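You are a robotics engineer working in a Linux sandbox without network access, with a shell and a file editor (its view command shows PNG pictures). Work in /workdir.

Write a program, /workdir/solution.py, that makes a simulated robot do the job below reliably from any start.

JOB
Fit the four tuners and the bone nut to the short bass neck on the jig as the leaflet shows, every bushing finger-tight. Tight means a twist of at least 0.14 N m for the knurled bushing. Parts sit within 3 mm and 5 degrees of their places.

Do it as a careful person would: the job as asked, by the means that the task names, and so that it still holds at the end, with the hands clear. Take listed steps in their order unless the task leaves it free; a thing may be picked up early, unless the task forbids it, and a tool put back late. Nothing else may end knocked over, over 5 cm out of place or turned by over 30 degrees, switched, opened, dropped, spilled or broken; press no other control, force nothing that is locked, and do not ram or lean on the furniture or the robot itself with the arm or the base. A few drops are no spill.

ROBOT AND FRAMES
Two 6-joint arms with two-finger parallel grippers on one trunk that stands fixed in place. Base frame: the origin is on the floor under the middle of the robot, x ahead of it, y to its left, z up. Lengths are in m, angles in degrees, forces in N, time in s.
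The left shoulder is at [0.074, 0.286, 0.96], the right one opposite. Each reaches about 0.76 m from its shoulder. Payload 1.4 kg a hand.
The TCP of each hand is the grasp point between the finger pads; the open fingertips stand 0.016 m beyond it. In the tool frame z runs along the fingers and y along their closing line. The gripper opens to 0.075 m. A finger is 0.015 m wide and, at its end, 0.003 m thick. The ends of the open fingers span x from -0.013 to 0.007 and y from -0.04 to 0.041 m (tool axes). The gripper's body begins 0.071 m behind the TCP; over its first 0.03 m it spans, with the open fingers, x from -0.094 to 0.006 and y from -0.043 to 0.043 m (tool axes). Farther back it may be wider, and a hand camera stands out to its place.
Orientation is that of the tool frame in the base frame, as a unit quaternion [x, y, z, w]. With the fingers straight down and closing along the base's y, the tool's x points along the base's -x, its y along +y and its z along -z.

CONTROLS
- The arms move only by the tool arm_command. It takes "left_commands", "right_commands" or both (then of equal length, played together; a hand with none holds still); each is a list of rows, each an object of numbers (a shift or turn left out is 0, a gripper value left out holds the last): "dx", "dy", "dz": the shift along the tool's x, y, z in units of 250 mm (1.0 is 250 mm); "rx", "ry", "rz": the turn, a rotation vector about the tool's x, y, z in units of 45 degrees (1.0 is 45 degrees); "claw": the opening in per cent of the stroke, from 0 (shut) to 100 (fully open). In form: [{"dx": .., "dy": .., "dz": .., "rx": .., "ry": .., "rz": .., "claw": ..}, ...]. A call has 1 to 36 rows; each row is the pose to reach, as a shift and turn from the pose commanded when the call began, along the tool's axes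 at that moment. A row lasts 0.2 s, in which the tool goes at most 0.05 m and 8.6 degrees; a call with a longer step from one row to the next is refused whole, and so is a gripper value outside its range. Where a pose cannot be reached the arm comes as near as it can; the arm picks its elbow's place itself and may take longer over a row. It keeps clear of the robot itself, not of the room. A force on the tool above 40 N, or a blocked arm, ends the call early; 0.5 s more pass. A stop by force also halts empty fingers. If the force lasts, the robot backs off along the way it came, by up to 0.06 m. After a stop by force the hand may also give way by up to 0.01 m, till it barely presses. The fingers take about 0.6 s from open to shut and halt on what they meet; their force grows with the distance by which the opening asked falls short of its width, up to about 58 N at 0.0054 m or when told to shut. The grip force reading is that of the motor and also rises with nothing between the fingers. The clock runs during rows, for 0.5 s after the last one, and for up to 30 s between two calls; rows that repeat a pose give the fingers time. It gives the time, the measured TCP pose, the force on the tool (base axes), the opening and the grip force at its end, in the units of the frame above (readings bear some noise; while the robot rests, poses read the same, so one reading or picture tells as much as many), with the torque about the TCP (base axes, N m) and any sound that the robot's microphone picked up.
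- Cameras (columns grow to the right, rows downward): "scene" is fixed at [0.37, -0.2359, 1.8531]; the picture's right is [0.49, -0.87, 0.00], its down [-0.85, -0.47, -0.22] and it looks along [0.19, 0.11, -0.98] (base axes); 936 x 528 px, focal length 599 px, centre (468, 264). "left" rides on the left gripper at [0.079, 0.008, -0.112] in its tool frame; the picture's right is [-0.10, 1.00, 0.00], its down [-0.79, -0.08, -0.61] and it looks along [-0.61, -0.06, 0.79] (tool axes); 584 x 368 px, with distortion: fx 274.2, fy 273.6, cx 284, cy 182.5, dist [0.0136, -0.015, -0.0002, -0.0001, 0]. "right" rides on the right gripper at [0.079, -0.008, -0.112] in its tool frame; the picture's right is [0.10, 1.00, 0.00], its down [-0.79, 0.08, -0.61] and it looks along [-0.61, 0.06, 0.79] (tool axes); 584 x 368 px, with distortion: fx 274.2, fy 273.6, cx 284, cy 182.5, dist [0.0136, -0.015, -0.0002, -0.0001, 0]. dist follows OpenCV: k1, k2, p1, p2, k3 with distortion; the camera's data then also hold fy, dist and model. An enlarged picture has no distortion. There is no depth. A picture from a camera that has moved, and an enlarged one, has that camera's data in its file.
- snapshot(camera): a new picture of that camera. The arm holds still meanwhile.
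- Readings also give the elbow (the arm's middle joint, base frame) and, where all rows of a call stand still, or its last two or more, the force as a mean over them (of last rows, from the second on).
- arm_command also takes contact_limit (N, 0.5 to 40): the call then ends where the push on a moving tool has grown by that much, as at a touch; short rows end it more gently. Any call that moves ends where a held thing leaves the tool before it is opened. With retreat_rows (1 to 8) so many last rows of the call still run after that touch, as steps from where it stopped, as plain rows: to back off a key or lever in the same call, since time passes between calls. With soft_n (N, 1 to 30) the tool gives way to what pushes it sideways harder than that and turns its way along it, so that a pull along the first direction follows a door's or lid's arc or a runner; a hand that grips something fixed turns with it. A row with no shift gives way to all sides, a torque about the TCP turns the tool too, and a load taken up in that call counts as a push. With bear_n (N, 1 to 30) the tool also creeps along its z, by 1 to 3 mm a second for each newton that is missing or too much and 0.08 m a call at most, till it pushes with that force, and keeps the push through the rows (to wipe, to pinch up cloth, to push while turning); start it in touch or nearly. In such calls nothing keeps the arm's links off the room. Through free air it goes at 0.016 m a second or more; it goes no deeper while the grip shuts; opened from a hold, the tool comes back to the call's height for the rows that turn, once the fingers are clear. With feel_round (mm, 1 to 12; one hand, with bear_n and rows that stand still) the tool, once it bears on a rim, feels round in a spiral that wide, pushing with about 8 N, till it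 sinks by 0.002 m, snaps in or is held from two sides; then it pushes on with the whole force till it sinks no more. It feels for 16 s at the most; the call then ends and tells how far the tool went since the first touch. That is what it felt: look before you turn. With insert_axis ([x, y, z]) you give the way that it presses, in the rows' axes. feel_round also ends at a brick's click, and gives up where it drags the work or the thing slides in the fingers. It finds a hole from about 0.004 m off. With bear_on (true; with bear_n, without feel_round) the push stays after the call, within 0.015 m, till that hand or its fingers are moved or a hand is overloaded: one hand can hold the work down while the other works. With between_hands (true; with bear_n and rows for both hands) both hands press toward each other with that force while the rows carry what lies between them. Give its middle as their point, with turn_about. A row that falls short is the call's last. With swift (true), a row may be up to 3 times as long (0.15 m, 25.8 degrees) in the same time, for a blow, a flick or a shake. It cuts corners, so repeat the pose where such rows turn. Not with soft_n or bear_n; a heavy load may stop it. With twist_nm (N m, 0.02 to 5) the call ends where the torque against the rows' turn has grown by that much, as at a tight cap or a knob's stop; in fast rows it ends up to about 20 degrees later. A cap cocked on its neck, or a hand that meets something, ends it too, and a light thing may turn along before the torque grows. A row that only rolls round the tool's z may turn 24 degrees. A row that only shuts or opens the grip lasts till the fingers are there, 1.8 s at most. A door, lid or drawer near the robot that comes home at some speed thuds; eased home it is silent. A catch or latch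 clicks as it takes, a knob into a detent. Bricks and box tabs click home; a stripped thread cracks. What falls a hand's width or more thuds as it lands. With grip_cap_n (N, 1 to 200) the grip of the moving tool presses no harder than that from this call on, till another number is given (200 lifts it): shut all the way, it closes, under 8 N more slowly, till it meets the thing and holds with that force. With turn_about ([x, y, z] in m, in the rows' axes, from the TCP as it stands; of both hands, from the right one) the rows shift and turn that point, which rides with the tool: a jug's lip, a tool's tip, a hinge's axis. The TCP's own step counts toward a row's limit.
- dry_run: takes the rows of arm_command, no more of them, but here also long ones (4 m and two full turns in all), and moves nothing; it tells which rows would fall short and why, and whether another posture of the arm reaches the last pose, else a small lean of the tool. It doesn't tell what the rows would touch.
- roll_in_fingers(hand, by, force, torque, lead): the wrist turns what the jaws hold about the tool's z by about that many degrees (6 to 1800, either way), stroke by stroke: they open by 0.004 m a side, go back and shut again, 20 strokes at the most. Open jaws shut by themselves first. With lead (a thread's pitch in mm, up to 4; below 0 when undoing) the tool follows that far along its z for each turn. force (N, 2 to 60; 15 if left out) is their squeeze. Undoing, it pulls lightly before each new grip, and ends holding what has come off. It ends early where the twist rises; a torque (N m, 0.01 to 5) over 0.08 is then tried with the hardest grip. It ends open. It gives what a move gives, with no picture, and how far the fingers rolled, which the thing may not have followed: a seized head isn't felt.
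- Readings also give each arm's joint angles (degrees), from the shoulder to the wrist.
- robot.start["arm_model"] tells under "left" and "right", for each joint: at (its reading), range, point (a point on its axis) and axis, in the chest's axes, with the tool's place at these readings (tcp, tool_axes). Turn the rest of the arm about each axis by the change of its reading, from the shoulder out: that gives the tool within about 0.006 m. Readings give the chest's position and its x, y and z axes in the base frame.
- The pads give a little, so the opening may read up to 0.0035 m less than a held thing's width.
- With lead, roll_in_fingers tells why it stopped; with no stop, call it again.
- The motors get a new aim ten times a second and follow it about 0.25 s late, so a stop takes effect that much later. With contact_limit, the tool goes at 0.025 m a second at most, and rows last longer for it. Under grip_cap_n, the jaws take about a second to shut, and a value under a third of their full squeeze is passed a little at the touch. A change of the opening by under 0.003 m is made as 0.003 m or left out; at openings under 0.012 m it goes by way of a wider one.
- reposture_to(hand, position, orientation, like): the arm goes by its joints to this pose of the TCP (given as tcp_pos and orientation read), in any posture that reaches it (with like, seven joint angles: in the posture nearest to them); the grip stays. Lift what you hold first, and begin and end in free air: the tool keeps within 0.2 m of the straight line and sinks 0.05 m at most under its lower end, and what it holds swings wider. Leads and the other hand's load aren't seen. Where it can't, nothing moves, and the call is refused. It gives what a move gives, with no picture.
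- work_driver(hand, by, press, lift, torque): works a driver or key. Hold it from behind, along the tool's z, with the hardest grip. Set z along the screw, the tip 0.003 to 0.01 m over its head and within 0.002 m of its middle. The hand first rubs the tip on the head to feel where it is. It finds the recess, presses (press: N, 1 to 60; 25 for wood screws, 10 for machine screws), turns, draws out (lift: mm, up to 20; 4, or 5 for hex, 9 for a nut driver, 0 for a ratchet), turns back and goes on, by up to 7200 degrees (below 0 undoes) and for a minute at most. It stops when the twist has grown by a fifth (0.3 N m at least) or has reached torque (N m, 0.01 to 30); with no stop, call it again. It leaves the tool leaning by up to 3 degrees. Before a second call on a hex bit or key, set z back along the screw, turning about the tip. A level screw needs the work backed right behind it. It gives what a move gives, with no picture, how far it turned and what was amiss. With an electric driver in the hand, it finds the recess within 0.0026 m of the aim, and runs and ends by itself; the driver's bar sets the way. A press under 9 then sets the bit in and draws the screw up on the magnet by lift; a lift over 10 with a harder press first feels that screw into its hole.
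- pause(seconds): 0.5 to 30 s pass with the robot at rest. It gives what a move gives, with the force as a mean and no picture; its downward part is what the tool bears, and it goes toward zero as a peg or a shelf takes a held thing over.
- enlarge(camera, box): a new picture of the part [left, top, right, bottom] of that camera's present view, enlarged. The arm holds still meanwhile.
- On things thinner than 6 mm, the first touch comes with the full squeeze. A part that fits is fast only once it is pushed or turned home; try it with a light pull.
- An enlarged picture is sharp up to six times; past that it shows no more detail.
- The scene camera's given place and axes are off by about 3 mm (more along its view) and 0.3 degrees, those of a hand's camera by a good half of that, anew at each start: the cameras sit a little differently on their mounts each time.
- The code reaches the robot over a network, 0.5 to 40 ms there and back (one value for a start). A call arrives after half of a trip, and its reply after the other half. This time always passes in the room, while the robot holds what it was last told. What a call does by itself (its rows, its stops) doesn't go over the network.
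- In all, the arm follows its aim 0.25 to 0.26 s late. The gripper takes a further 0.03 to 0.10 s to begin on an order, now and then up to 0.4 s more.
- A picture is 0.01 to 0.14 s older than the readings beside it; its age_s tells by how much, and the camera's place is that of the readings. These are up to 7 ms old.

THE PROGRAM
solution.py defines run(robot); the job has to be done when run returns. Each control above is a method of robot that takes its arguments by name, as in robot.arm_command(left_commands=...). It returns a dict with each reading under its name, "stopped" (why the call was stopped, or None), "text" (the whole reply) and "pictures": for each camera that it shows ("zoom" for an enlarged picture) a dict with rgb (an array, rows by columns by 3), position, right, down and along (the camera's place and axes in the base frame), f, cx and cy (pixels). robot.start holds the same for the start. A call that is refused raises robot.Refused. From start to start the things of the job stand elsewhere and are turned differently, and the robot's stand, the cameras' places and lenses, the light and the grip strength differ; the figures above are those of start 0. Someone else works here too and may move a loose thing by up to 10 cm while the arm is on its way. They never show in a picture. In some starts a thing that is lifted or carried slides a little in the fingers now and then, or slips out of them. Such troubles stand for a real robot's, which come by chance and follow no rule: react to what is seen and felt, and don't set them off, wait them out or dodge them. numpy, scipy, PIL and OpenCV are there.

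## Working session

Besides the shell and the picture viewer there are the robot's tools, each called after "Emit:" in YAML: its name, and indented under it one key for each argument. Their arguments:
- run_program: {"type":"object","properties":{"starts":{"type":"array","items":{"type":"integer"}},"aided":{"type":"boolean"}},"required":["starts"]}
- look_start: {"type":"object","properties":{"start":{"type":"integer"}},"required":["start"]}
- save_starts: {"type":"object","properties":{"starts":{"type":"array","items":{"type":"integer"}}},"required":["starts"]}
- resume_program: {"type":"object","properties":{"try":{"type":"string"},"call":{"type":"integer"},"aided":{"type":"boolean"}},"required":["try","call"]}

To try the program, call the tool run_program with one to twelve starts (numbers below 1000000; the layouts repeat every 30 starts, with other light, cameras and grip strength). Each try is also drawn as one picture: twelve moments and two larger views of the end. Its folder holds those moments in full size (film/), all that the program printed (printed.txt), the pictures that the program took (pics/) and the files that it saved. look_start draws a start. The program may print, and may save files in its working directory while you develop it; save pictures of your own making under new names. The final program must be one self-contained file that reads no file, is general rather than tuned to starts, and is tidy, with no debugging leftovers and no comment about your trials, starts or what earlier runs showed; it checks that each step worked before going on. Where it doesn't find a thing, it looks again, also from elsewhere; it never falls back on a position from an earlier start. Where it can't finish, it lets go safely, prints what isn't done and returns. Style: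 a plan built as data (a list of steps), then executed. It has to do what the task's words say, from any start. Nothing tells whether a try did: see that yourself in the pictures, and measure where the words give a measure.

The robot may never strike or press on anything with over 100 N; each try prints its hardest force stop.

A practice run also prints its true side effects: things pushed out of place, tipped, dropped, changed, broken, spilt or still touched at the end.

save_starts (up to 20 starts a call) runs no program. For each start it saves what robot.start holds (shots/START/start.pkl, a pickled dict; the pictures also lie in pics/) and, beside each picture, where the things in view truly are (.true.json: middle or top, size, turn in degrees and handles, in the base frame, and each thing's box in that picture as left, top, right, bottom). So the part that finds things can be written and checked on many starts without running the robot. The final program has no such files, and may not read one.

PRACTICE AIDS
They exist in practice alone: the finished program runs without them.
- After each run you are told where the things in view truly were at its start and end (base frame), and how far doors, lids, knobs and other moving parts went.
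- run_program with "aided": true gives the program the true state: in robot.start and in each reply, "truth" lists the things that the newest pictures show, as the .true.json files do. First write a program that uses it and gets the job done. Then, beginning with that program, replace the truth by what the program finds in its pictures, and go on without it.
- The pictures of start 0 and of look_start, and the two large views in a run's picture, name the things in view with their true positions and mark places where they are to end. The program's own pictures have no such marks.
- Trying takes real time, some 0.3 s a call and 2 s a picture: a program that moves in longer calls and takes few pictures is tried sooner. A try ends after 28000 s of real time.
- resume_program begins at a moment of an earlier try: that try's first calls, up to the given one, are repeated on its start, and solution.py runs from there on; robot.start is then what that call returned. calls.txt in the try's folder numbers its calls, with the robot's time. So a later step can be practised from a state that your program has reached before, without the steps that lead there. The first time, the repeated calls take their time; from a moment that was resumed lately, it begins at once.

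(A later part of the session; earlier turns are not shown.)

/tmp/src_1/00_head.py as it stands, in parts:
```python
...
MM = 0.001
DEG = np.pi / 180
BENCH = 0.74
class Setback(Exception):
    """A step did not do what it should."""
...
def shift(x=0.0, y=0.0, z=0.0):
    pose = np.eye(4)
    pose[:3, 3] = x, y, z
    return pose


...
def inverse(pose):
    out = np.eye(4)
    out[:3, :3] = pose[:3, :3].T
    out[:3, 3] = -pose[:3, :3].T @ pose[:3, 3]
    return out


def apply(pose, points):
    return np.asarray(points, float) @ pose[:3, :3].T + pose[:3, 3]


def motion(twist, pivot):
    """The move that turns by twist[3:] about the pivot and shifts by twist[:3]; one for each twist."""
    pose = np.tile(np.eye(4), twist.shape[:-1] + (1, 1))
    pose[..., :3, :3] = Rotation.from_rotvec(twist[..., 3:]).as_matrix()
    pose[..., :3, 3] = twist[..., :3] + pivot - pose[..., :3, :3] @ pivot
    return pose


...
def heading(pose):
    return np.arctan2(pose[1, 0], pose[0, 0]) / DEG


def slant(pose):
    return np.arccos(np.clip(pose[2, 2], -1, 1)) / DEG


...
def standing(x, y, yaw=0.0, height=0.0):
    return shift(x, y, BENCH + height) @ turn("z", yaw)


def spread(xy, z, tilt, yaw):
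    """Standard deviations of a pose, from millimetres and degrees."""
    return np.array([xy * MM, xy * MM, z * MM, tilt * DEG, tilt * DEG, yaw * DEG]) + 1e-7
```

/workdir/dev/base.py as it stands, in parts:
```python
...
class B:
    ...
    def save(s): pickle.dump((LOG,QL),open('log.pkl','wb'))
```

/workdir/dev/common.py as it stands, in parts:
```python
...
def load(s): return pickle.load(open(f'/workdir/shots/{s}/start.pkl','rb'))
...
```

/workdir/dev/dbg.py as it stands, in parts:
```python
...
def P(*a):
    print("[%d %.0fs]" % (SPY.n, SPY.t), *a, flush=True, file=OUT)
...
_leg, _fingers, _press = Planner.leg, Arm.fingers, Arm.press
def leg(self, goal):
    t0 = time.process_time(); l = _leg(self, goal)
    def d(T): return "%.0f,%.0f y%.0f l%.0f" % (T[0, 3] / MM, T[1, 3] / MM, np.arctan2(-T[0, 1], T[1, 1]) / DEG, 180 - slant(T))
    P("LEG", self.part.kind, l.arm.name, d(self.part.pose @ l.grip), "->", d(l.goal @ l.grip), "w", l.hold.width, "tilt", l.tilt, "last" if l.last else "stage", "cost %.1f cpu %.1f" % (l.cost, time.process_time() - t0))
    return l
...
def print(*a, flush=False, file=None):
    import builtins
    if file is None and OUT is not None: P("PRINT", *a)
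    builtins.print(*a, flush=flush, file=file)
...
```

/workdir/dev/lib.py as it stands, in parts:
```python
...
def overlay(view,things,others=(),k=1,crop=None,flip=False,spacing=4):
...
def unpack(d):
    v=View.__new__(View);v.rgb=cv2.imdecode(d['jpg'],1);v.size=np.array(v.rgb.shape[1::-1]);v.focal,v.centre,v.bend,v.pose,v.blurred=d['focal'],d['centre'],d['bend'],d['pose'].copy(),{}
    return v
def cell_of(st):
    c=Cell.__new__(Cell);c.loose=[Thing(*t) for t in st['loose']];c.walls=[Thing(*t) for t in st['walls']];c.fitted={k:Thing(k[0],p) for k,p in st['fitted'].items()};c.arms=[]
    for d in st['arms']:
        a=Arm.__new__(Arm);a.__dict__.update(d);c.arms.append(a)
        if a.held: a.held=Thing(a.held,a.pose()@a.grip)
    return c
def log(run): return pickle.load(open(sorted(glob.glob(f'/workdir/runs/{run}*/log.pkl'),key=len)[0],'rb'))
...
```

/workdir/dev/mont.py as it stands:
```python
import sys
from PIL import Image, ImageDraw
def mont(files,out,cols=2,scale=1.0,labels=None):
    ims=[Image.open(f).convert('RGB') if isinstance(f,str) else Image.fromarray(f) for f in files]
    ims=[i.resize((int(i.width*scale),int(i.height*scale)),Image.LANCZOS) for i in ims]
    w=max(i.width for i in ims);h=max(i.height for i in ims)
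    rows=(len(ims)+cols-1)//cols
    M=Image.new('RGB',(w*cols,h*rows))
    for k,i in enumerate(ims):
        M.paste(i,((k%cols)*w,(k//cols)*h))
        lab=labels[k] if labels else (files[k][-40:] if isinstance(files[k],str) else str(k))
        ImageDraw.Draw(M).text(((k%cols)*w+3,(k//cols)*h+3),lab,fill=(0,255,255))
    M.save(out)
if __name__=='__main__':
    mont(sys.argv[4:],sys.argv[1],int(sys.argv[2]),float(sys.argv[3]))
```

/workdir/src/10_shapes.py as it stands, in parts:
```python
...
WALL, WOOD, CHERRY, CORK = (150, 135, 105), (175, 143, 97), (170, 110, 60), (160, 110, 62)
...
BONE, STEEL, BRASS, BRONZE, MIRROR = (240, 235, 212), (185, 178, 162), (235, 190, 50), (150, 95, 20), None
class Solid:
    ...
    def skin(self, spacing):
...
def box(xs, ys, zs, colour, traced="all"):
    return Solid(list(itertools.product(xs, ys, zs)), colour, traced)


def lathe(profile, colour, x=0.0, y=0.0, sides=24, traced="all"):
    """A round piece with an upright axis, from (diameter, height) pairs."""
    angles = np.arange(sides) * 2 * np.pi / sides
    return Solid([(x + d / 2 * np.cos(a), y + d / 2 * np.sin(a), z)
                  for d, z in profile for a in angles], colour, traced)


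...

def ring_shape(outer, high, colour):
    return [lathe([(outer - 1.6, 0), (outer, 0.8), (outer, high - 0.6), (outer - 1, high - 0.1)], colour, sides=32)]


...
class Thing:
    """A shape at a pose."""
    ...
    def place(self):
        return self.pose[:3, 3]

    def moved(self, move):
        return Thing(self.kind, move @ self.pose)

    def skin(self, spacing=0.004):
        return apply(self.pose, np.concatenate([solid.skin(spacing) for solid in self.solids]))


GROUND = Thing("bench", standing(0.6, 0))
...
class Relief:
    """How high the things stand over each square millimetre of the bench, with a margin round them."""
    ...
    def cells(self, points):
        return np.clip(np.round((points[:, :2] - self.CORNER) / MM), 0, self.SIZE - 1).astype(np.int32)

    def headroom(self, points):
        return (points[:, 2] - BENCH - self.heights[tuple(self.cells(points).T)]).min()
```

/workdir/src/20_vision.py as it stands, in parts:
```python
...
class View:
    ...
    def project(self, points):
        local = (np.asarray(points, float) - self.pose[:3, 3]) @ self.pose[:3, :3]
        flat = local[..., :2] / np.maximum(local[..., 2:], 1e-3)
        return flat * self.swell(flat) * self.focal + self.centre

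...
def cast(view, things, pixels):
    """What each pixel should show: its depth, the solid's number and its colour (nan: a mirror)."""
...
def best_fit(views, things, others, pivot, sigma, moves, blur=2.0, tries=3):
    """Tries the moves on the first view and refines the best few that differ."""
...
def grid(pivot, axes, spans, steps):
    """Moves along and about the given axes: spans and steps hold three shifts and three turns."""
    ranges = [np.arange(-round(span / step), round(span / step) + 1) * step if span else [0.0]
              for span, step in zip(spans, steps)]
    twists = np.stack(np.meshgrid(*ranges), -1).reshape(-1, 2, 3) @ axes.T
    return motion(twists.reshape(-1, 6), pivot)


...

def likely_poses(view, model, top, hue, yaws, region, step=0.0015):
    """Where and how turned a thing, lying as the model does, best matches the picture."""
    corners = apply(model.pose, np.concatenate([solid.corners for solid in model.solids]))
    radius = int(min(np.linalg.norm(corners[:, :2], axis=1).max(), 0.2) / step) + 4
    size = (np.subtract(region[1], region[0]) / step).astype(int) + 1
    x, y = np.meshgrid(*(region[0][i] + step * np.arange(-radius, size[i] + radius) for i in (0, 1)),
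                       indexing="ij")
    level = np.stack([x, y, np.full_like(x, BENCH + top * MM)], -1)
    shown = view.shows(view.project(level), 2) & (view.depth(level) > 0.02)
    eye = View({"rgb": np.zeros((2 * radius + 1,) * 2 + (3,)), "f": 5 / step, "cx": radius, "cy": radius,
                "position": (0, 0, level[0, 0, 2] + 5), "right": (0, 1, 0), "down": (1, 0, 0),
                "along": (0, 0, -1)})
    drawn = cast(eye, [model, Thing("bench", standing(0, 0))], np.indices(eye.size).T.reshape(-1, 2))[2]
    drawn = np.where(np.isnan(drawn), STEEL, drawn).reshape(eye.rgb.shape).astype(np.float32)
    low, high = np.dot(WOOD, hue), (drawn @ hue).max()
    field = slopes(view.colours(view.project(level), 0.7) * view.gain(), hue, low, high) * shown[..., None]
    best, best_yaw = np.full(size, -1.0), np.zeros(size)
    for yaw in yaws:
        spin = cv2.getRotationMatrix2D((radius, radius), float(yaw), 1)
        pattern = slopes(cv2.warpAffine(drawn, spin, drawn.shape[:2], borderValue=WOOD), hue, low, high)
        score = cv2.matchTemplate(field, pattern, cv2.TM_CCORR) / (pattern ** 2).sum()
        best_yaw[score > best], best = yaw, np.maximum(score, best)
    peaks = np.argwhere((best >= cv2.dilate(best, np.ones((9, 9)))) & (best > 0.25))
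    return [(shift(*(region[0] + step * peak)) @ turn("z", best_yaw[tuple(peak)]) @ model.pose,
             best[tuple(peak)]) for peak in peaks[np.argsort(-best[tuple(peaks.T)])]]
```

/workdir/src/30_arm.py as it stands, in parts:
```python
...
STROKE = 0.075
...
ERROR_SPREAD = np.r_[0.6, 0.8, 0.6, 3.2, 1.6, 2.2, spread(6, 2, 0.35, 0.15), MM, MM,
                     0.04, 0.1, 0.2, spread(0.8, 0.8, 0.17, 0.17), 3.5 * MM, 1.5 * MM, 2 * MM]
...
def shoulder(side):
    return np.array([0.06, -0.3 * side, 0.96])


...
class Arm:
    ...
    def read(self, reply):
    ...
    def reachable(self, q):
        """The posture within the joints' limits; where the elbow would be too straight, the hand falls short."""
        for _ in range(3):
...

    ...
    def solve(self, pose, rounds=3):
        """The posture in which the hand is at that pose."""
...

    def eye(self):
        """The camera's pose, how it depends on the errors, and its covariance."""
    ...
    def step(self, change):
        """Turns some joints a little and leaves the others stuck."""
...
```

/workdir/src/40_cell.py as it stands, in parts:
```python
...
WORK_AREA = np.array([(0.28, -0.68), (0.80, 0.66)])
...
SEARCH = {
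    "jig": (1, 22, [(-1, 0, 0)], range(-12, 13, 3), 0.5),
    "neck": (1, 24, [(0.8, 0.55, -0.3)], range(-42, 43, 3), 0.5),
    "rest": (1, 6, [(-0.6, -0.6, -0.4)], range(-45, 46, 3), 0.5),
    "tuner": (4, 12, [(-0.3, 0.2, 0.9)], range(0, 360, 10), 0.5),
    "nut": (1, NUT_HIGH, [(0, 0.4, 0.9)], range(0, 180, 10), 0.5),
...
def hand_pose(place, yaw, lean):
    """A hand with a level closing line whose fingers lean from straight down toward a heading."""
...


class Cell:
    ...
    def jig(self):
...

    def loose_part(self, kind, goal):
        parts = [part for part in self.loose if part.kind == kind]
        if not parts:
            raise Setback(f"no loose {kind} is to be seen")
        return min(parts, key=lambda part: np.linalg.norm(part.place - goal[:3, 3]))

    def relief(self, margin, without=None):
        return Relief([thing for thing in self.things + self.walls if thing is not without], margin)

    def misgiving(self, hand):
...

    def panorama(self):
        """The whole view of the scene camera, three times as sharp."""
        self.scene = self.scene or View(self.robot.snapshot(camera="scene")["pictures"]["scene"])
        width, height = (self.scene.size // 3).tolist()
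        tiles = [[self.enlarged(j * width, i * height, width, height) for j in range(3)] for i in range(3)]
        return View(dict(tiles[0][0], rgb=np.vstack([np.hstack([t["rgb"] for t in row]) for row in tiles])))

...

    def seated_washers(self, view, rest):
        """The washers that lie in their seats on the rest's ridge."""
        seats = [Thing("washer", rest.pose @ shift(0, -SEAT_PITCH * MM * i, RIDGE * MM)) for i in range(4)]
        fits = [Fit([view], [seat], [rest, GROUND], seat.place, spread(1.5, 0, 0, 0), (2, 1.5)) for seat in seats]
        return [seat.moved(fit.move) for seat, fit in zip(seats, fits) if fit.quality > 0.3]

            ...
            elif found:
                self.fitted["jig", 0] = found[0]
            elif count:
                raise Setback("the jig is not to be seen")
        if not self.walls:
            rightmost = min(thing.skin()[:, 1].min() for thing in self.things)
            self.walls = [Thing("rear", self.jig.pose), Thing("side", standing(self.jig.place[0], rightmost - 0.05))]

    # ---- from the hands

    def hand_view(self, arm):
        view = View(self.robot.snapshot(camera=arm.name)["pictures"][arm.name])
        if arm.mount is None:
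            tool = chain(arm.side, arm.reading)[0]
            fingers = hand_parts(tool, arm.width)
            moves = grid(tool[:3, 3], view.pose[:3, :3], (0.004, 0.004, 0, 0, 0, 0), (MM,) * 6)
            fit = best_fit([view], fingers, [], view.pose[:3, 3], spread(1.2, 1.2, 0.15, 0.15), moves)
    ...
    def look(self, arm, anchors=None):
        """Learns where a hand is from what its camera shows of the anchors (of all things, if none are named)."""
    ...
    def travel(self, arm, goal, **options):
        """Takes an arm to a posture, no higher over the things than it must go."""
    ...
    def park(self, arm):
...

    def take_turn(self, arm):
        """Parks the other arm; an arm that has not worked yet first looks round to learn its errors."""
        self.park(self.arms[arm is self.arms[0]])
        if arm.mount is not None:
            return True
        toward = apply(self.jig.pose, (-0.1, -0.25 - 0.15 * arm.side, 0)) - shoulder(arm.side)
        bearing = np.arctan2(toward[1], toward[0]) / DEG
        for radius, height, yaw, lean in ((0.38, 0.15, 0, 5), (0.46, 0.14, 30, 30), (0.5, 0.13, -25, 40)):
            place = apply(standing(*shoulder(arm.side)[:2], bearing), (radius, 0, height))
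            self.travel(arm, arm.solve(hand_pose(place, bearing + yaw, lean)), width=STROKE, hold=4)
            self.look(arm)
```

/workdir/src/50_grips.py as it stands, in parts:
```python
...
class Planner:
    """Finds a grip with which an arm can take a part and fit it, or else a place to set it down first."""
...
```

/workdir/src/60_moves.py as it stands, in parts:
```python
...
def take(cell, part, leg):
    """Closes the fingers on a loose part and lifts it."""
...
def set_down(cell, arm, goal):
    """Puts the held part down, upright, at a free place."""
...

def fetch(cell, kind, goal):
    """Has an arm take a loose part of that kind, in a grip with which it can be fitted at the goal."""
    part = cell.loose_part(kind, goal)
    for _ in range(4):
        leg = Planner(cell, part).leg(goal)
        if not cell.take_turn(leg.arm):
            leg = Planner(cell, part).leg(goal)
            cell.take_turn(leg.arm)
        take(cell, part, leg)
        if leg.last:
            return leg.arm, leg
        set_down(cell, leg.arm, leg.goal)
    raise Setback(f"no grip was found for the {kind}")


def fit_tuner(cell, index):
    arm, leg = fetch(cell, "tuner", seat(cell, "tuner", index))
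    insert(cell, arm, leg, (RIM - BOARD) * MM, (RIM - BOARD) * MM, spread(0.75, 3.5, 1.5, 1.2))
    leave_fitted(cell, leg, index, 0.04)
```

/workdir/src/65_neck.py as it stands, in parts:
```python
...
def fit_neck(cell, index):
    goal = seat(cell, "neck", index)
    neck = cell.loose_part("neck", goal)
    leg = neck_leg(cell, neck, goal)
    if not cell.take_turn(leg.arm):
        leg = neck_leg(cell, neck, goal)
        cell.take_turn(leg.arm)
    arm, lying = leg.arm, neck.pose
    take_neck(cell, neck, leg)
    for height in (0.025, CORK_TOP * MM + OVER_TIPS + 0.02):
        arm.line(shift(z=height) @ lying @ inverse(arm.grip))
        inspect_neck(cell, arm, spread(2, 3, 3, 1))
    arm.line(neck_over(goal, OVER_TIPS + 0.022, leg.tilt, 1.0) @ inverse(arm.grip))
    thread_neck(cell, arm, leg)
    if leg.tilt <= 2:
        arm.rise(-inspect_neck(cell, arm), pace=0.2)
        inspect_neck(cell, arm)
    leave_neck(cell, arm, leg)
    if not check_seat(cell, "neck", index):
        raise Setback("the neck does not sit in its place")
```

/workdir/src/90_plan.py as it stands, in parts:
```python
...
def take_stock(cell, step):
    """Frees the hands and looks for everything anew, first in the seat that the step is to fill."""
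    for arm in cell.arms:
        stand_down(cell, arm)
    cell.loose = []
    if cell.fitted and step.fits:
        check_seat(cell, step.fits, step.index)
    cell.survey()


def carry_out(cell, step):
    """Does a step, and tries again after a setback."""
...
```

View /tmp/a.png

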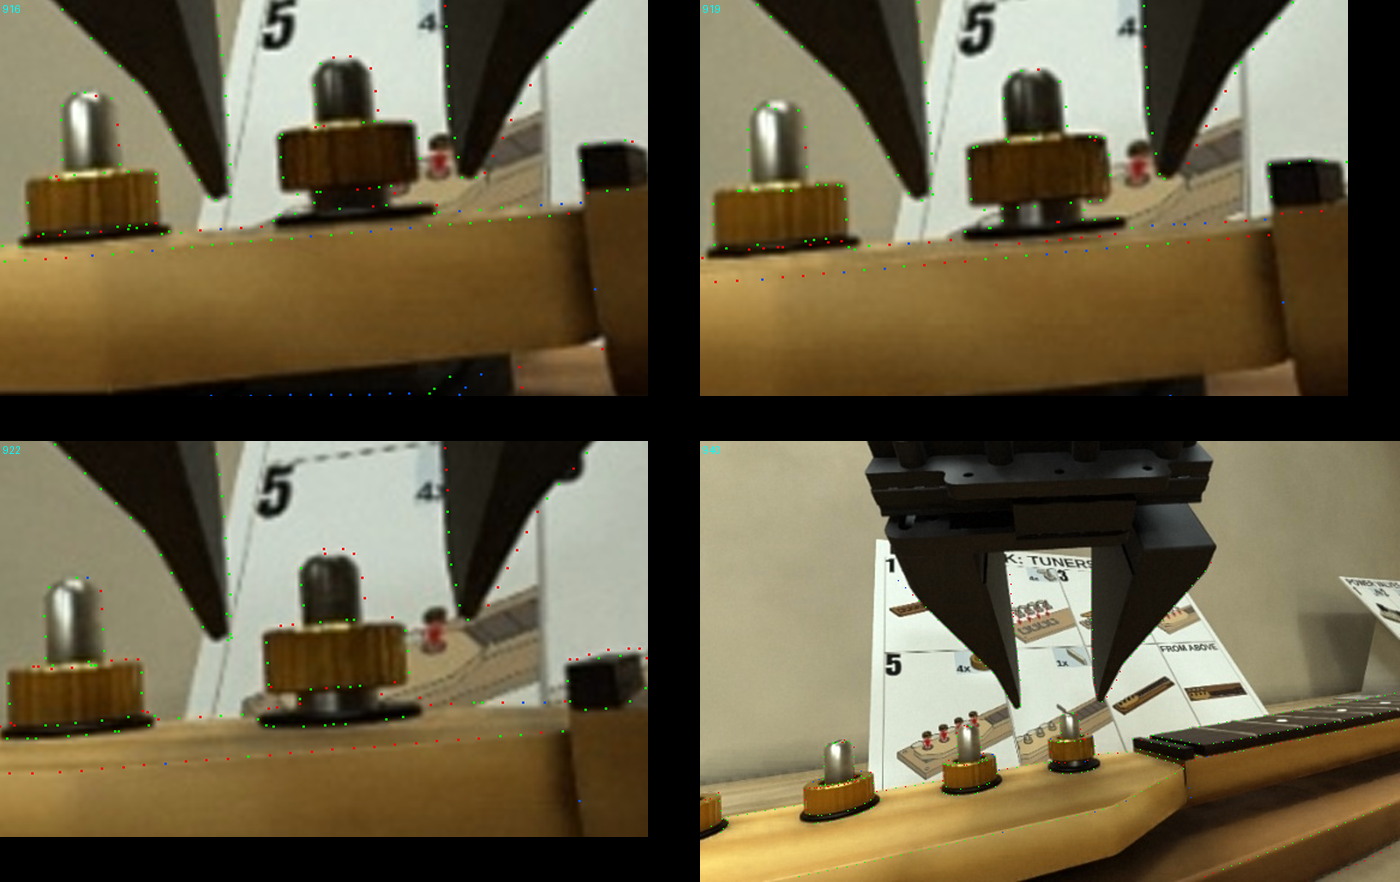

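```bash
cd /workdir; rm -rf /tmp/src_2; cp -r src /tmp/src_2; grep -n "walls\|WORK_AREA\|\"rear\"\|\"side\"" src/*.py dev/dbg.py dev/lib.py dev/mock.py; cat dev/mock.py; cat dev/build.py
```

```text
src/10_shapes.py:160:    "rear": [box((85, 400), (-1200, 600), (0, 250), WALL, "none")],
src/10_shapes.py:161:    "side": [box((-170, 400), (-600, 0), (0, 105), WALL, "none"),
src/40_cell.py:3:WORK_AREA = np.array([(0.28, -0.68), (0.80, 0.66)])
src/40_cell.py:28:        self.loose, self.fitted, self.walls, self.missed, self.scene = [], {}, [], [], None
src/40_cell.py:45:        return Relief([thing for thing in self.things + self.walls if thing is not without], margin)
src/40_cell.py:69:    def find(self, view, kind, count, region=WORK_AREA):
src/40_cell.py:116:        if not self.walls:
src/40_cell.py:118:            self.walls = [Thing("rear", self.jig.pose), Thing("side", standing(self.jig.place[0], rightmost - 0.05))]
dev/dbg.py:28:        walls=[(t.kind, t.pose.copy()) for t in cell.walls],
dev/dbg.py:31:    cell.loose = [Thing(*t) for t in st["loose"]]; cell.walls = [Thing(*t) for t in st["walls"]]
dev/lib.py:38:    c=Cell.__new__(Cell);c.loose=[Thing(*t) for t in st['loose']];c.walls=[Thing(*t) for t in st['walls']];c.fitted={k:Thing(k[0],p) for k,p in st['fitted'].items()};c.arms=[]
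dev/mock.py:34:    if self.walls: return
dev/mock.py:38:    self.walls=[Thing('rear',self.jig.pose),Thing('side',standing(self.jig.place[0],rightmost-.05))]
"""Kinematic mock: perfect looks, ideal friction. usage: mock.py start..."""
import sys,pickle,os,numpy as np,time
G={'__name__':'sol'};exec(compile(open(os.environ.get('SOL','/workdir/solution.py')).read(),'/workdir/solution.py','exec'),G)
globals().update({k:v for k,v in G.items() if not k.startswith('__')})
class Robot:
    Refused=RuntimeError
    def __init__(s,n):
        s.start=pickle.load(open(f'/workdir/shots/{n}/start.pkl','rb'));s.r=dict(s.start,stopped=None,text='');s.aim={};s.t=0;s.n=n
    def put(s,h,q):
        side=1 if h=='right' else -1
        s.r[h+'_joint angles']=np.insert(q,2,0);s.r[h+'_tcp_pos']=chain(side,q)[0][:3,3];s.r['time_s']=s.t
    def reposture_to(s,hand,like,**k):
        s.aim[hand]=np.delete(like,2);s.put(hand,s.aim[hand]);s.t+=2;return dict(s.r)
    def arm_command(s,**k):
        for h in('left','right'):
            rows=k.get(h+'_commands')
            if not rows: continue
            assert len(rows)<=36
            side=1 if h=='right' else -1;T0=chain(side,s.aim[h])[0];q=np.delete(s.r[h+'_joint angles'],2);A=[a for a in CELL[0].arms if a.name==h][0]
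            prev=np.zeros(6)
            for r in rows:
                cur=np.array([r[a] for a in('dx','dy','dz','rx','ry','rz')]);assert np.linalg.norm((cur-prev)[:3])*.25<.05;prev=cur
                T=T0@motion(np.array([r[a] for a in('dx','dy','dz','rx','ry','rz')])*np.repeat([.25,45*DEG],3),np.zeros(3))
                aim=s.aim[h]=joints_for(side,T);s.t+=.2
                for _ in range(2): q=np.clip(q,aim-A.lead(q,1),aim-A.lead(q,-1))
                if 'claw' in r: s.r[h+'_grip_width']=max(r['claw']*.00075,getattr(A,'mock_width',0))
            s.put(h,q)
        s.t+=.5;return dict(s.r)
    def pause(s,seconds): s.t+=seconds;return dict(s.r)
CELL=[]
def survey(self):
    CELL[:]=[self]
    for a in self.arms: self.park(a)
    if self.walls: return
    L=pickle.load(open(f'/workdir/dev/layouts.pkl','rb'))[self.robot.r.n if hasattr(self.robot.r,'n') else self.robot.n]
    self.loose=[Thing(*t) for t in L if t[0]!='jig'];self.fitted['jig',0]=[Thing(*t) for t in L if t[0]=='jig'][0]
    rightmost=min(t.skin()[:,1].min() for t in self.things)
    self.walls=[Thing('rear',self.jig.pose),Thing('side',standing(self.jig.place[0],rightmost-.05))]
def look(self,arm,*a,**k):
    if arm.mount is None: arm.errors[3]=float(os.environ.get('P','0').split(',')[-1 if arm.side>0 else 0]);arm.q=arm.reading+arm.nudge(arm.reading)
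    arm.mount=np.eye(4)
Cell.survey=survey;Cell.look=look;Cell.refit=lambda *a,**k:0.9;Cell.close_up=lambda *a:None;Spanner.look=lambda s:None;G["_cs"]=lambda c,k,i:G["accept"](c,[t for t in c.loose if t.kind==k][-1],i);G["LASTFIT"][:]=[type("F",(),dict(quality=1,count=1))]
if os.path.exists('/workdir/dev/mock_extra.py'): exec(open('/workdir/dev/mock_extra.py').read())
os.makedirs('/tmp/mock',exist_ok=True);os.chdir('/tmp/mock')
for n in sys.argv[1:]:
    t0=time.time();R=Robot(int(n));G['run'](R);print('mock',n,'sim %.0f s, cpu %.0f s'%(R.t,time.time()-t0))
import glob,sys
s=''.join(open(f).read().rstrip('\n')+'\n\n\n' for f in sorted(glob.glob('/workdir/src/*.py')))
for extra in sys.argv[1:]: s+=open(extra).read()+'\n\n'
open('/workdir/solution.py','w').write(s.rstrip('\n')+'\n')
compile(s,'solution.py','exec');print('built',s.count('\n'),'lines')
```

```bash
cd /workdir; python - <<'E'
import re
def sub(f,a,b,n=1):
    s=open(f).read(); assert s.count(a)>=1,(f,a); open(f,'w').write(s.replace(a,b) if n==0 else s.replace(a,b,n))
sub('src/10_shapes.py','''    "rear": [box((85, 400), (-1200, 600), (0, 250), WALL, "none")],
    "side": [box((-170, 400), (-600, 0), (0, 105), WALL, "none"),
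             box((-170, 400), (-600, -90), (0, 200), WALL, "none")],
''','''    "surroundings": surroundings_shape(),
''')
sub('src/10_shapes.py','''def ring_shape(''','''def surroundings_shape():
    """What the hands keep out of, in the jig's frame: the leaflet behind it and the next workplace."""
    return [box((85, 400), (-1500, 600), (0, 250), WALL, "none"),
            box((-160, 400), (-1500, -940), (0, 200), WALL, "none"),
            box((-178, -106), (-896, -824), (0, 26), WALL, "none"),
            lathe([(48, 0), (48, 105)], WALL, -142, -860, 12, "none")]


def ring_shape(''')
sub('src/10_shapes.py','''    def headroom(self, points):
        return (points[:, 2] - BENCH - self.heights[tuple(self.cells(points).T)]).min()
''','''    def under(self, points):
        return BENCH + self.heights[tuple(self.cells(points).T)].astype(float)

    def headroom(self, points):
        return (points[:, 2] - self.under(points)).min()

    def lay(self, thing):
        """The pose in which a thing with a flat base comes to rest at its place, level or leaning."""
        pose = standing(*thing.place[:2], heading(thing.pose))
        base = Thing(thing.kind, pose).skin(0.002)
        base = base[base[:, 2] < BENCH + MM]
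        props = np.c_[base[:, :2] - pose[:2, 3], self.under(base) - BENCH]
        planes = ConvexHull(np.vstack([props, (0, 0, -1)])).equations
        plane = min(planes[planes[:, 2] > 0.3], key=lambda plane: -plane[3] / plane[2])
        tilt = np.cross((0, 0, 1), plane[:3]) / np.sinc(np.arccos(min(plane[2], 1)) / np.pi)
        return motion(np.r_[0, 0, -plane[3] / plane[2], tilt], pose[:3, 3]) @ pose
''')
sub('src/20_vision.py','''def likely_poses(view, model, top, hue, yaws, region, step=0.0015):
    """Where and how turned a thing, lying as the model does, best matches the picture."""''','''def likely_poses(view, model, top, yaws, region, ground, hue=None, step=0.0015):
    """Where and how turned a thing, lying as the model does on a ground of that colour, best matches the picture."""''')
sub('src/20_vision.py','''np.full_like(x, BENCH + top * MM)], -1)''','''np.full_like(x, model.place[2] + top * MM)], -1)''')
sub('src/20_vision.py','''    drawn = cast(eye, [model, Thing("bench", standing(0, 0))], np.indices(eye.size).T.reshape(-1, 2))[2]
    drawn = np.where(np.isnan(drawn), STEEL, drawn).reshape(eye.rgb.shape).astype(np.float32)
    low, high = np.dot(WOOD, hue), (drawn @ hue).max()
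''','''    _, owner, drawn = cast(eye, [model], np.indices(eye.size).T.reshape(-1, 2))
    drawn = np.where(owner[:, None] < 0, ground, np.where(np.isnan(drawn), STEEL, drawn))
    hue = (drawn - ground).mean(0) if hue is None else hue
    drawn = drawn.reshape(eye.rgb.shape).astype(np.float32)
    low, high = np.dot(ground, hue), (drawn @ hue).max()
''')
sub('src/20_vision.py','borderValue=WOOD)','borderValue=ground)')
sub('src/40_cell.py','''WORK_AREA = np.array([(0.28, -0.68), (0.80, 0.66)])
''','''WORK_AREA = np.array([(0.28, -0.74), (0.80, 0.66)])
''')
sub('src/40_cell.py','''        self.loose, self.fitted, self.walls, self.missed, self.scene = [], {}, [], [], None
''','''        self.loose, self.fitted, self.missed, self.scene = [], {}, [], None
''')
sub('src/40_cell.py','''    def loose_part(self, kind, goal):
        parts = [part for part in self.loose if part.kind == kind]
        if not parts:
            raise Setback(f"no loose {kind} is to be seen")
        return min(parts, key=lambda part: np.linalg.norm(part.place - goal[:3, 3]))

    def relief(self, margin, without=None):
        return Relief([thing for thing in self.things + self.walls if thing is not without], margin)
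''','''    def loose_parts(self, kind, goal):
        """The loose parts of a kind, the nearest to the goal first."""
        parts = [part for part in self.loose if part.kind == kind]
        if not parts:
            raise Setback(f"no loose {kind} is to be seen")
        return sorted(parts, key=lambda part: np.linalg.norm(part.place - goal[:3, 3]))

    def relief(self, margin, without=None):
        things = [thing for thing in self.things if thing is not without]
        return Relief(things + [Thing("surroundings", self.jig.pose)], margin)
''')
a=open('src/40_cell.py').read()
i=a.index('    def find(self'); j=a.index('    def seated_washers')
a=a[:i]+'''    def sightings(self, view, model, raised):
        """Poses in which a picture may show a thing, with their scores: on the bench, or on other things."""
        _, top, hues, yaws, _ = SEARCH[model.kind.split()[0]]
        relief = Relief(self.things, 0 if raised else 0.005)
        grounds = [(BENCH, WORK_AREA, WOOD, hue) for hue in hues if not raised]
        for thing in self.things * raised:
            for solid in thing.solids:
                if np.ptp(solid.corners[:, :2], axis=0).min() > 0.04 and len(solid.ends):
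                    corners = apply(thing.pose, solid.corners)
                    region = corners[:, :2].min(0) - 0.006, corners[:, :2].max(0) + 0.006
                    grounds.append((corners[:, 2].max(), region, solid.colour))
        for level, *ground in grounds:
            poses = likely_poses(view, model.moved(shift(z=level - BENCH)), top, yaws, *ground)
            yield [(relief.lay(Thing(model.kind, pose)) if raised else pose, score) for pose, score in poses
                   if relief.headroom(pose[None, :3, 3]) > -MM]

    def find(self, view, kind, count, raised=False):
        """The loose things of a kind that a picture shows, apart from those that are known."""
        *_, yaws, least = SEARCH[kind]
        model = Thing("tuner from above" if kind == "tuner" else kind, standing(0, 0))
        free_turn = len(yaws) > 1
        span = 0.6 * DEG * (yaws[1] - yaws[0]) if free_turn else 0
        found = []
        for poses in self.sightings(view, model, raised):
            for pose, score in poses[:2 * count + 2]:
                thing = Thing(model.kind, pose)
                moves = grid(thing.place, np.eye(3), (0.003, 0.003, 0, 0, 0, span), (MM, MM, 0, 0, 0, span / 3))
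                fit = best_fit([view], [thing], self.things + [GROUND], thing.place,
                               spread(5, 0, 0, 5 * free_turn), moves, 1.5, 2)
                if fit.quality > least:
                    found.append((score * fit.quality, Thing(kind, fit.move @ pose)))
        chosen = []
        for _, thing in sorted(found, key=lambda entry: -entry[0]):
            if len(chosen) < count and all(np.linalg.norm(thing.place - t.place) > 0.018 for t in chosen):
                chosen.append(thing)
        return chosen

'''+a[j:]
open('src/40_cell.py','w').write(a)
sub('src/40_cell.py','''        if not self.walls:
            rightmost = min(thing.skin()[:, 1].min() for thing in self.things)
            self.walls = [Thing("rear", self.jig.pose), Thing("side", standing(self.jig.place[0], rightmost - 0.05))]
''','')
sub('src/65_neck.py','cell.loose_part("neck", goal)','cell.loose_parts("neck", goal)[0]')
sub('dev/dbg.py','''        walls=[(t.kind, t.pose.copy()) for t in cell.walls],\n''','')
sub('dev/dbg.py','''; cell.walls = [Thing(*t) for t in st["walls"]]''','')
sub('dev/lib.py','''c.walls=[Thing(*t) for t in st['walls']];''','c.missed=[];')
sub('dev/mock.py','if self.walls: return','if self.fitted: return')
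sub('dev/mock.py','''    rightmost=min(t.skin()[:,1].min() for t in self.things)
    self.walls=[Thing('rear',self.jig.pose),Thing('side',standing(self.jig.place[0],rightmost-.05))]
''','')
E
cd dev; cat > t88.py <<'E'
from lib import *
L=log('035_start2'); e=[x for x in L if x['tag']=='panorama'][-1]; v=unpack(e['view']); c=cell_of(e['state'])
t0=time.time()
r=c.find(v,'rest',1); c.loose+=r; c.loose+=c.seated_washers(v,r[0])
print([t.place for t in c.loose])
for kind in ('washer','bushing','nut','tuner'):
  for raised in (False,True):
    t0=time.time(); f=c.find(v,kind,2,raised); print(kind,raised,[(t.place,round(slant(t.pose))) for t in f],'%.1f s'%(time.time()-t0))
w=c.find(v,'washer',1,True); print(apply(inverse(r[0].pose),w[0].place)/MM)
p=v.project(w[0].place).astype(int)
Image.fromarray(overlay(v,c.things+w,[GROUND],5,(p[0]-80,p[1]-70,p[0]+120,p[1]+50))).save('/tmp/a.png')
E
python t88.py
```

```text
[array([0.41, 0.11, 0.74]), array([0.41, 0.07, 0.76]), array([0.41, 0.02, 0.76]), array([ 0.41, -0.03,  0.76])]
washer False [(array([ 0.57, -0.32,  0.74]), 0), (array([ 0.49, -0.33,  0.74]), 0)] 0.5 s
washer True [(array([0.44, 0.11, 0.75]), 0), (array([ 0.67, -0.19,  0.79]), 71)] 1.4 s
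bushing False [(array([ 0.57, -0.32,  0.74]), 0), (array([ 0.56, -0.26,  0.74]), 0)] 1.0 s
bushing True [] 1.2 s
nut False [(array([ 0.6 , -0.05,  0.74]), 0), (array([0.8 , 0.33, 0.74]), 0)] 0.9 s
nut True [(array([0.65, 0.18, 0.79]), 46)] 1.2 s
tuner False [] 1.6 s
tuner True [] 1.9 s
[21.44 -0.5   6.  ]
```

View /tmp/a.png

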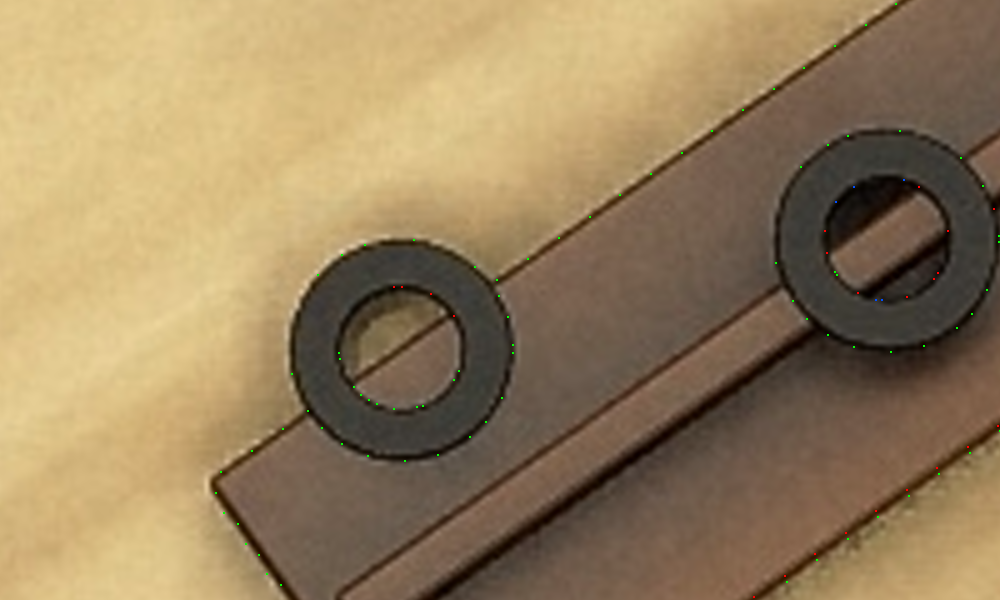

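```bash
cd /workdir; cat > dev/ed.py <<'E'
def sub(f,a,b):
    f='/workdir/'+f; s=open(f).read(); assert s.count(a)==1,(f,s.count(a),a); open(f,'w').write(s.replace(a,b))
def between(f,a,b,new):
    f='/workdir/'+f; s=open(f).read(); i=s.index(a); j=s.index(b,i) if b else len(s); open(f,'w').write(s[:i]+new+s[j:])
E
cd dev; python - <<'E'
from ed import *
sub('src/40_cell.py','''        things = [thing for thing in self.things if thing is not without]
        return Relief(things + [Thing("surroundings", self.jig.pose)], margin)
''','''        surroundings = [Thing("surroundings", self.jig.pose)] if self.fitted else []
        return Relief([thing for thing in self.things if thing is not without] + surroundings, margin)
''')
between('src/40_cell.py','    def sightings','    def find(self','''    def sightings(self, view, model, raised):
        """For each ground, the poses in which a picture may show a thing: on the bench, or on other things."""
        _, top, hues, yaws, _ = SEARCH[model.kind.split()[0]]
        relief = self.relief(0 if raised else 0.005)
        grounds = [(BENCH, WORK_AREA, WOOD, hue) for hue in hues if not raised]
        for thing in self.things * raised:
            for solid in thing.solids:
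                if np.ptp(solid.corners[:, :2], axis=0).min() > 0.04 and len(solid.ends):
                    corners = apply(thing.pose, solid.corners)
                    region = corners[:, :2].min(0) - 0.006, corners[:, :2].max(0) + 0.006
                    grounds.append((corners[:, 2].max(), region, solid.colour))
        for level, *ground in grounds:
            poses = likely_poses(view, model.moved(shift(z=level - BENCH)), top, yaws, *ground)
            poses = [(relief.lay(Thing(model.kind, pose)) if raised else pose, score) for pose, score in poses[:60]
                     if relief.headroom(pose[None, :3, 3]) > -MM]
            yield [(pose, score) for pose, score in poses if slant(pose) < 50]

''')
between('src/40_cell.py','    def survey(self','    # ---- from the hands','''    def take_note(self, view, kind):
        """Adds the things of a kind that a picture shows and that are not yet known; tells how many that were."""
        known = len(self.loose)
        for raised in (False, True)[:1 + (SEARCH[kind][0] > 1 or kind == "nut")]:
            count = SEARCH[kind][0] - sum(thing.kind == kind for thing in self.things)
            self.loose += self.find(view, kind, count, raised) if count > 0 else []
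        return len(self.loose) - known

    def survey(self):
        """Finds the things that are not yet known, with the arms out of the way."""
        for arm in self.arms:
            self.park(arm)
            arm.doubt = arm.doubt + np.diag(0.2 * ERROR_SPREAD) ** 2
        view = self.panorama()
        for kind in SEARCH:
            found = self.take_note(view, kind)
            if found and kind == "jig":
                self.fitted["jig", 0] = self.loose.pop()
            elif found and kind == "rest":
                self.loose += self.seated_washers(view, self.loose[-1])
            elif not self.fitted:
                raise Setback("the jig is not to be seen")

''')
between('src/40_cell.py','    def take_turn(self',None,'''    def look_round(self, arm, y, stops):
        """Yields the hand's views from some stops: how far out, how high, how turned and leaning toward y on the jig."""
        toward = apply(self.jig.pose, (-0.1, y, 0)) - shoulder(arm.side)
        bearing = np.arctan2(toward[1], toward[0]) / DEG
        for radius, height, yaw, lean in stops:
            place = apply(standing(*shoulder(arm.side)[:2], bearing), (radius, 0, height))
            self.travel(arm, arm.reachable(arm.solve(hand_pose(place, bearing + yaw, lean))), width=STROKE, hold=4)
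            yield self.look(arm)

    def take_turn(self, arm):
        """Parks the other arm; an arm that has not worked yet first looks round to learn its errors."""
        self.park(self.arms[arm is self.arms[0]])
        stops = ((0.38, 0.15, 0, 5), (0.46, 0.14, 30, 30), (0.5, 0.13, -25, 40)) * (arm.mount is None)
        return not list(self.look_round(arm, -0.25 - 0.15 * arm.side, stops))

    def search(self, kind):
        """Looks along the bench with the hands' cameras till a loose part of that kind is known."""
        for side, y in ((0, -0.2), (0, 0.0), (0, 0.17), (1, -0.4), (1, -0.6), (1, -0.78)):
            if any(part.kind == kind for part in self.loose):
                return
            with contextlib.suppress(Setback):
                self.take_turn(self.arms[side])
                views = self.look_round(self.arms[side], y, ((0.3, 0.16, 0, 0), (0.45, 0.15, 0, 10)))
                any(self.take_note(view, kind) for view in views)
''')
between('src/60_moves.py','def fetch(','def fit_tuner','''def choose(cell, kind, goal):
    """The nearest loose part of that kind that can be brought toward the goal, and its next carry."""
    for part in cell.loose_parts(kind, goal):
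        leg = Planner(cell, part).leg(goal)
        if leg.cost < np.inf:
            return part, leg
    raise Setback(f"no arm can take the {kind} where it has to go")


def fetch(cell, kind, goal):
    """Has an arm take a loose part of that kind, in a grip with which it can be fitted at the goal."""
    for _ in range(4):
        part, leg = choose(cell, kind, goal)
        if not cell.take_turn(leg.arm):
            part, leg = choose(cell, kind, goal)
            cell.take_turn(leg.arm)
        take(cell, part, leg)
        if leg.last:
            return leg.arm, leg
        set_down(cell, leg.arm, leg.goal)
    raise Setback(f"no grip was found for the {kind}")


''')
E
grep -n "def leg" -A 12 ../src/50_grips.py
```

```text
150:    def leg(self, goal):
151-        """The next carry that brings the part toward its goal."""
152-        for hold in HOLDS[self.part.kind]:
153-            takes = [self.costs(arm, self.part.pose, hold, hold.opening) for arm in self.cell.arms]
154-            best = self.direct(goal, hold, takes) if hold.release else Leg(np.inf)
155-            if best.cost > 4.2:
156-                best = self.staged(goal, hold, takes, best)
157-            if best.cost < np.inf:
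158-                return best
159-        raise Setback(f"no arm can take the {self.part.kind} where it has to go")
```

```bash
cd /workdir/dev; python - <<'E'
from ed import *
between('src/60_moves.py','def choose(','def fit_tuner','''def choose(cell, parts, goal):
    """The first of the parts that can be brought toward the goal, and its next carry."""
    for part in parts:
        leg = Planner(cell, part).leg(goal)
        if leg.cost < np.inf:
            return part, leg
    raise Setback(f"no arm can take the {parts[0].kind} where it has to go")


def fetch(cell, kind, goal):
    """Has an arm take a loose part of that kind, in a grip with which it can be fitted at the goal."""
    parts = cell.loose_parts(kind, goal)
    for _ in range(4):
        part, leg = choose(cell, parts, goal)
        if not cell.take_turn(leg.arm):
            part, leg = choose(cell, parts, goal)
            cell.take_turn(leg.arm)
        take(cell, part, leg)
        if leg.last:
            return leg.arm, leg
        set_down(cell, leg.arm, leg.goal)
        parts = [part]
    raise Setback(f"no grip was found for the {kind}")


''')
sub('src/50_grips.py','''            if best.cost < np.inf:
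                return best
        raise Setback(f"no arm can take the {self.part.kind} where it has to go")''','''            if best.cost < np.inf:
                break
        return best''')
sub('src/50_grips.py','"""The next carry that brings the part toward its goal."""','"""The next carry that brings the part toward its goal; its cost is infinite if there is none."""')
sub('dev/dbg.py','''    t0 = time.process_time(); l = _leg(self, goal)
''','''    t0 = time.process_time(); l = _leg(self, goal)
    if l.cost == np.inf: P("LEG none", self.part.kind, self.part.place, slant(self.part.pose)); return l
''')
sub('src/90_plan.py','''    cell.survey()
''','''    cell.survey()
    if step.fits and (step.fits, step.index) not in cell.fitted:
        cell.search(step.fits)
''')
E
cat > t89.py <<'E'
from lib import *
import sys
_bf=best_fit
Q={}
def best_fit(views,things,*a,**k):
    f=_bf(views,things,*a,**k); Q[tuple(np.round((f.move@things[0].pose)[:3,3],5))]=(f.quality,f.count); return f
for d in sorted(glob.glob('/workdir/runs/03[45]*/log.pkl'))[int(sys.argv[1])::2]:
    L=pickle.load(open(d,'rb')); P=[x for x in L if x['tag']=='panorama']
    for e in P[:1]+P[1:][-1:]:
        v=unpack(e['view']); c=cell_of(e['state']); c.park=lambda a:None; c.panorama=lambda:v
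        t0=time.time(); c.survey(); out=[]
        n=collections.Counter(t.kind for t in c.things)
        for kind in ('tuner','nut','bushing','washer'):
            out+=['%s %s s%d q%.2f n%d'%(kind,np.round(apply(inverse(c.jig.pose),t.place)/MM).astype(int),slant(t.pose),*Q[tuple(np.round(t.place,5))]) for t in c.find(v,kind,2,True)]
        print(d.split('/')[3],e['n'],sum(n.values()),out,flush=True)
E
python t89.py 0 > /tmp/o0 2>&1 & python t89.py 1 > /tmp/o1 2>&1; wait; cat /tmp/o0 /tmp/o1
```

```text
Traceback (most recent call last):
  File "/workdir/dev/t89.py", line 14, in <module>
    out+=['%s %s s%d q%.2f n%d'%(kind,np.round(apply(inverse(c.jig.pose),t.place)/MM).astype(int),slant(t.pose),*Q[tuple(np.round(t.place,5))]) for t in c.find(v,kind,2,True)]
                                                                                                                 ~^^^^^^^^^^^^^^^^^^^^^^^^^^^^
KeyError: (np.float64(0.53309), np.float64(0.31871), np.float64(0.769))
Traceback (most recent call last):
  File "/workdir/dev/t89.py", line 14, in <module>
    out+=['%s %s s%d q%.2f n%d'%(kind,np.round(apply(inverse(c.jig.pose),t.place)/MM).astype(int),slant(t.pose),*Q[tuple(np.round(t.place,5))]) for t in c.find(v,kind,2,True)]
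                                                                                                                 ~^^^^^^^^^^^^^^^^^^^^^^^^^^^^
KeyError: (np.float64(0.55283), np.float64(0.22679), np.float64(0.769))
```

```bash
cd /workdir/dev; sed -i 's/^for d in sorted/import lib; lib.best_fit=best_fit\nfor d in sorted/' t89.py; python t89.py 0 > /tmp/o0 2>&1 & cd /workdir/dev; sleep 1; python t89.py 1 > /tmp/o1 2>&1; wait; cat /tmp/o0 /tmp/o1 | cut -c1-420
```

```text
034_start1 12 16 ['nut [-129  -90   29] s0 q0.84 n51']
034_start1 33 16 ['nut [-129  -90   29] s0 q0.84 n51']
034_start11 12 16 ['nut [-120 -142   29] s0 q0.64 n47']
034_start4 12 16 ['nut [ -59 -182    0] s0 q0.92 n18']
034_start7 12 16 ['nut [-125 -162   29] s0 q0.64 n50', 'nut [-150 -132   22] s0 q0.50 n51']
034_start7 399 16 ['nut [ -18 -184   53] s0 q0.67 n52', 'nut [ 4 32 18] s0 q0.60 n5']
Traceback (most recent call last):
  File "/workdir/dev/t89.py", line 15, in <module>
    out+=['%s %s s%d q%.2f n%d'%(kind,np.round(apply(inverse(c.jig.pose),t.place)/MM).astype(int),slant(t.pose),*Q[tuple(np.round(t.place,5))]) for t in c.find(v,kind,2,True)]
                                                                                                                                                         ~~~~~~^^^^^^^^^^^^^^^
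  File "/workdir/src/40_cell.py", line 95, in find
    for poses in self.sightings(view, model, raised):
                 ~~~~~~~~~~~~~~^^^^^^^^^^^^^^^^^^^^^
  File "/workdir/src/40_cell.py", line 84, in sightings
    poses = [(relief.lay(Thing(model.kind, pose)) if raised else pose, score) for pose, score in poses[:60]
              ~~~~~~~~~~^^^^^^^^^^^^^^^^^^^^^^^^^
  File "/workdir/src/10_shapes.py", line 239, in lay
    plane = min(planes[planes[:, 2] > 0.3], key=lambda plane: -plane[3] / plane[2])
ValueError: min() iterable argument is empty
034_start10 12 16 ['nut [-110 -190   29] s0 q0.66 n50', 'nut [-118 -443   29] s0 q0.60 n52']
034_start12 12 16 []
034_start12 475 16 ['nut [ 9 30 18] s0 q0.97 n4', 'nut [ -20 -182   53] s0 q0.67 n55']
034_start5 12 16 ['nut [-128 -184   28] s49 q0.60 n49']
034_start5 836 14 ['nut [-128 -184   28] s49 q0.61 n49', 'nut [-21 -58  23] s28 q0.62 n60', 'washer [-23 -46  26] s34 q0.51 n58']
034_start8 12 16 ['nut [-125 -436   29] s0 q0.62 n57', 'washer [-11 -71  25] s0 q0.51 n47']
034_start8 355 16 []
035_start16 12 16 ['washer [-12 -70  25] s0 q0.50 n46']
035_start3 12 16 ['nut [-125 -382   29] s0 q0.61 n49', 'nut [-124 -249   29] s0 q0.63 n48']
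035_start9 12 16 ['nut [-119 -179   26] s46 q0.55 n49']
035_start9 1018 16 []
```

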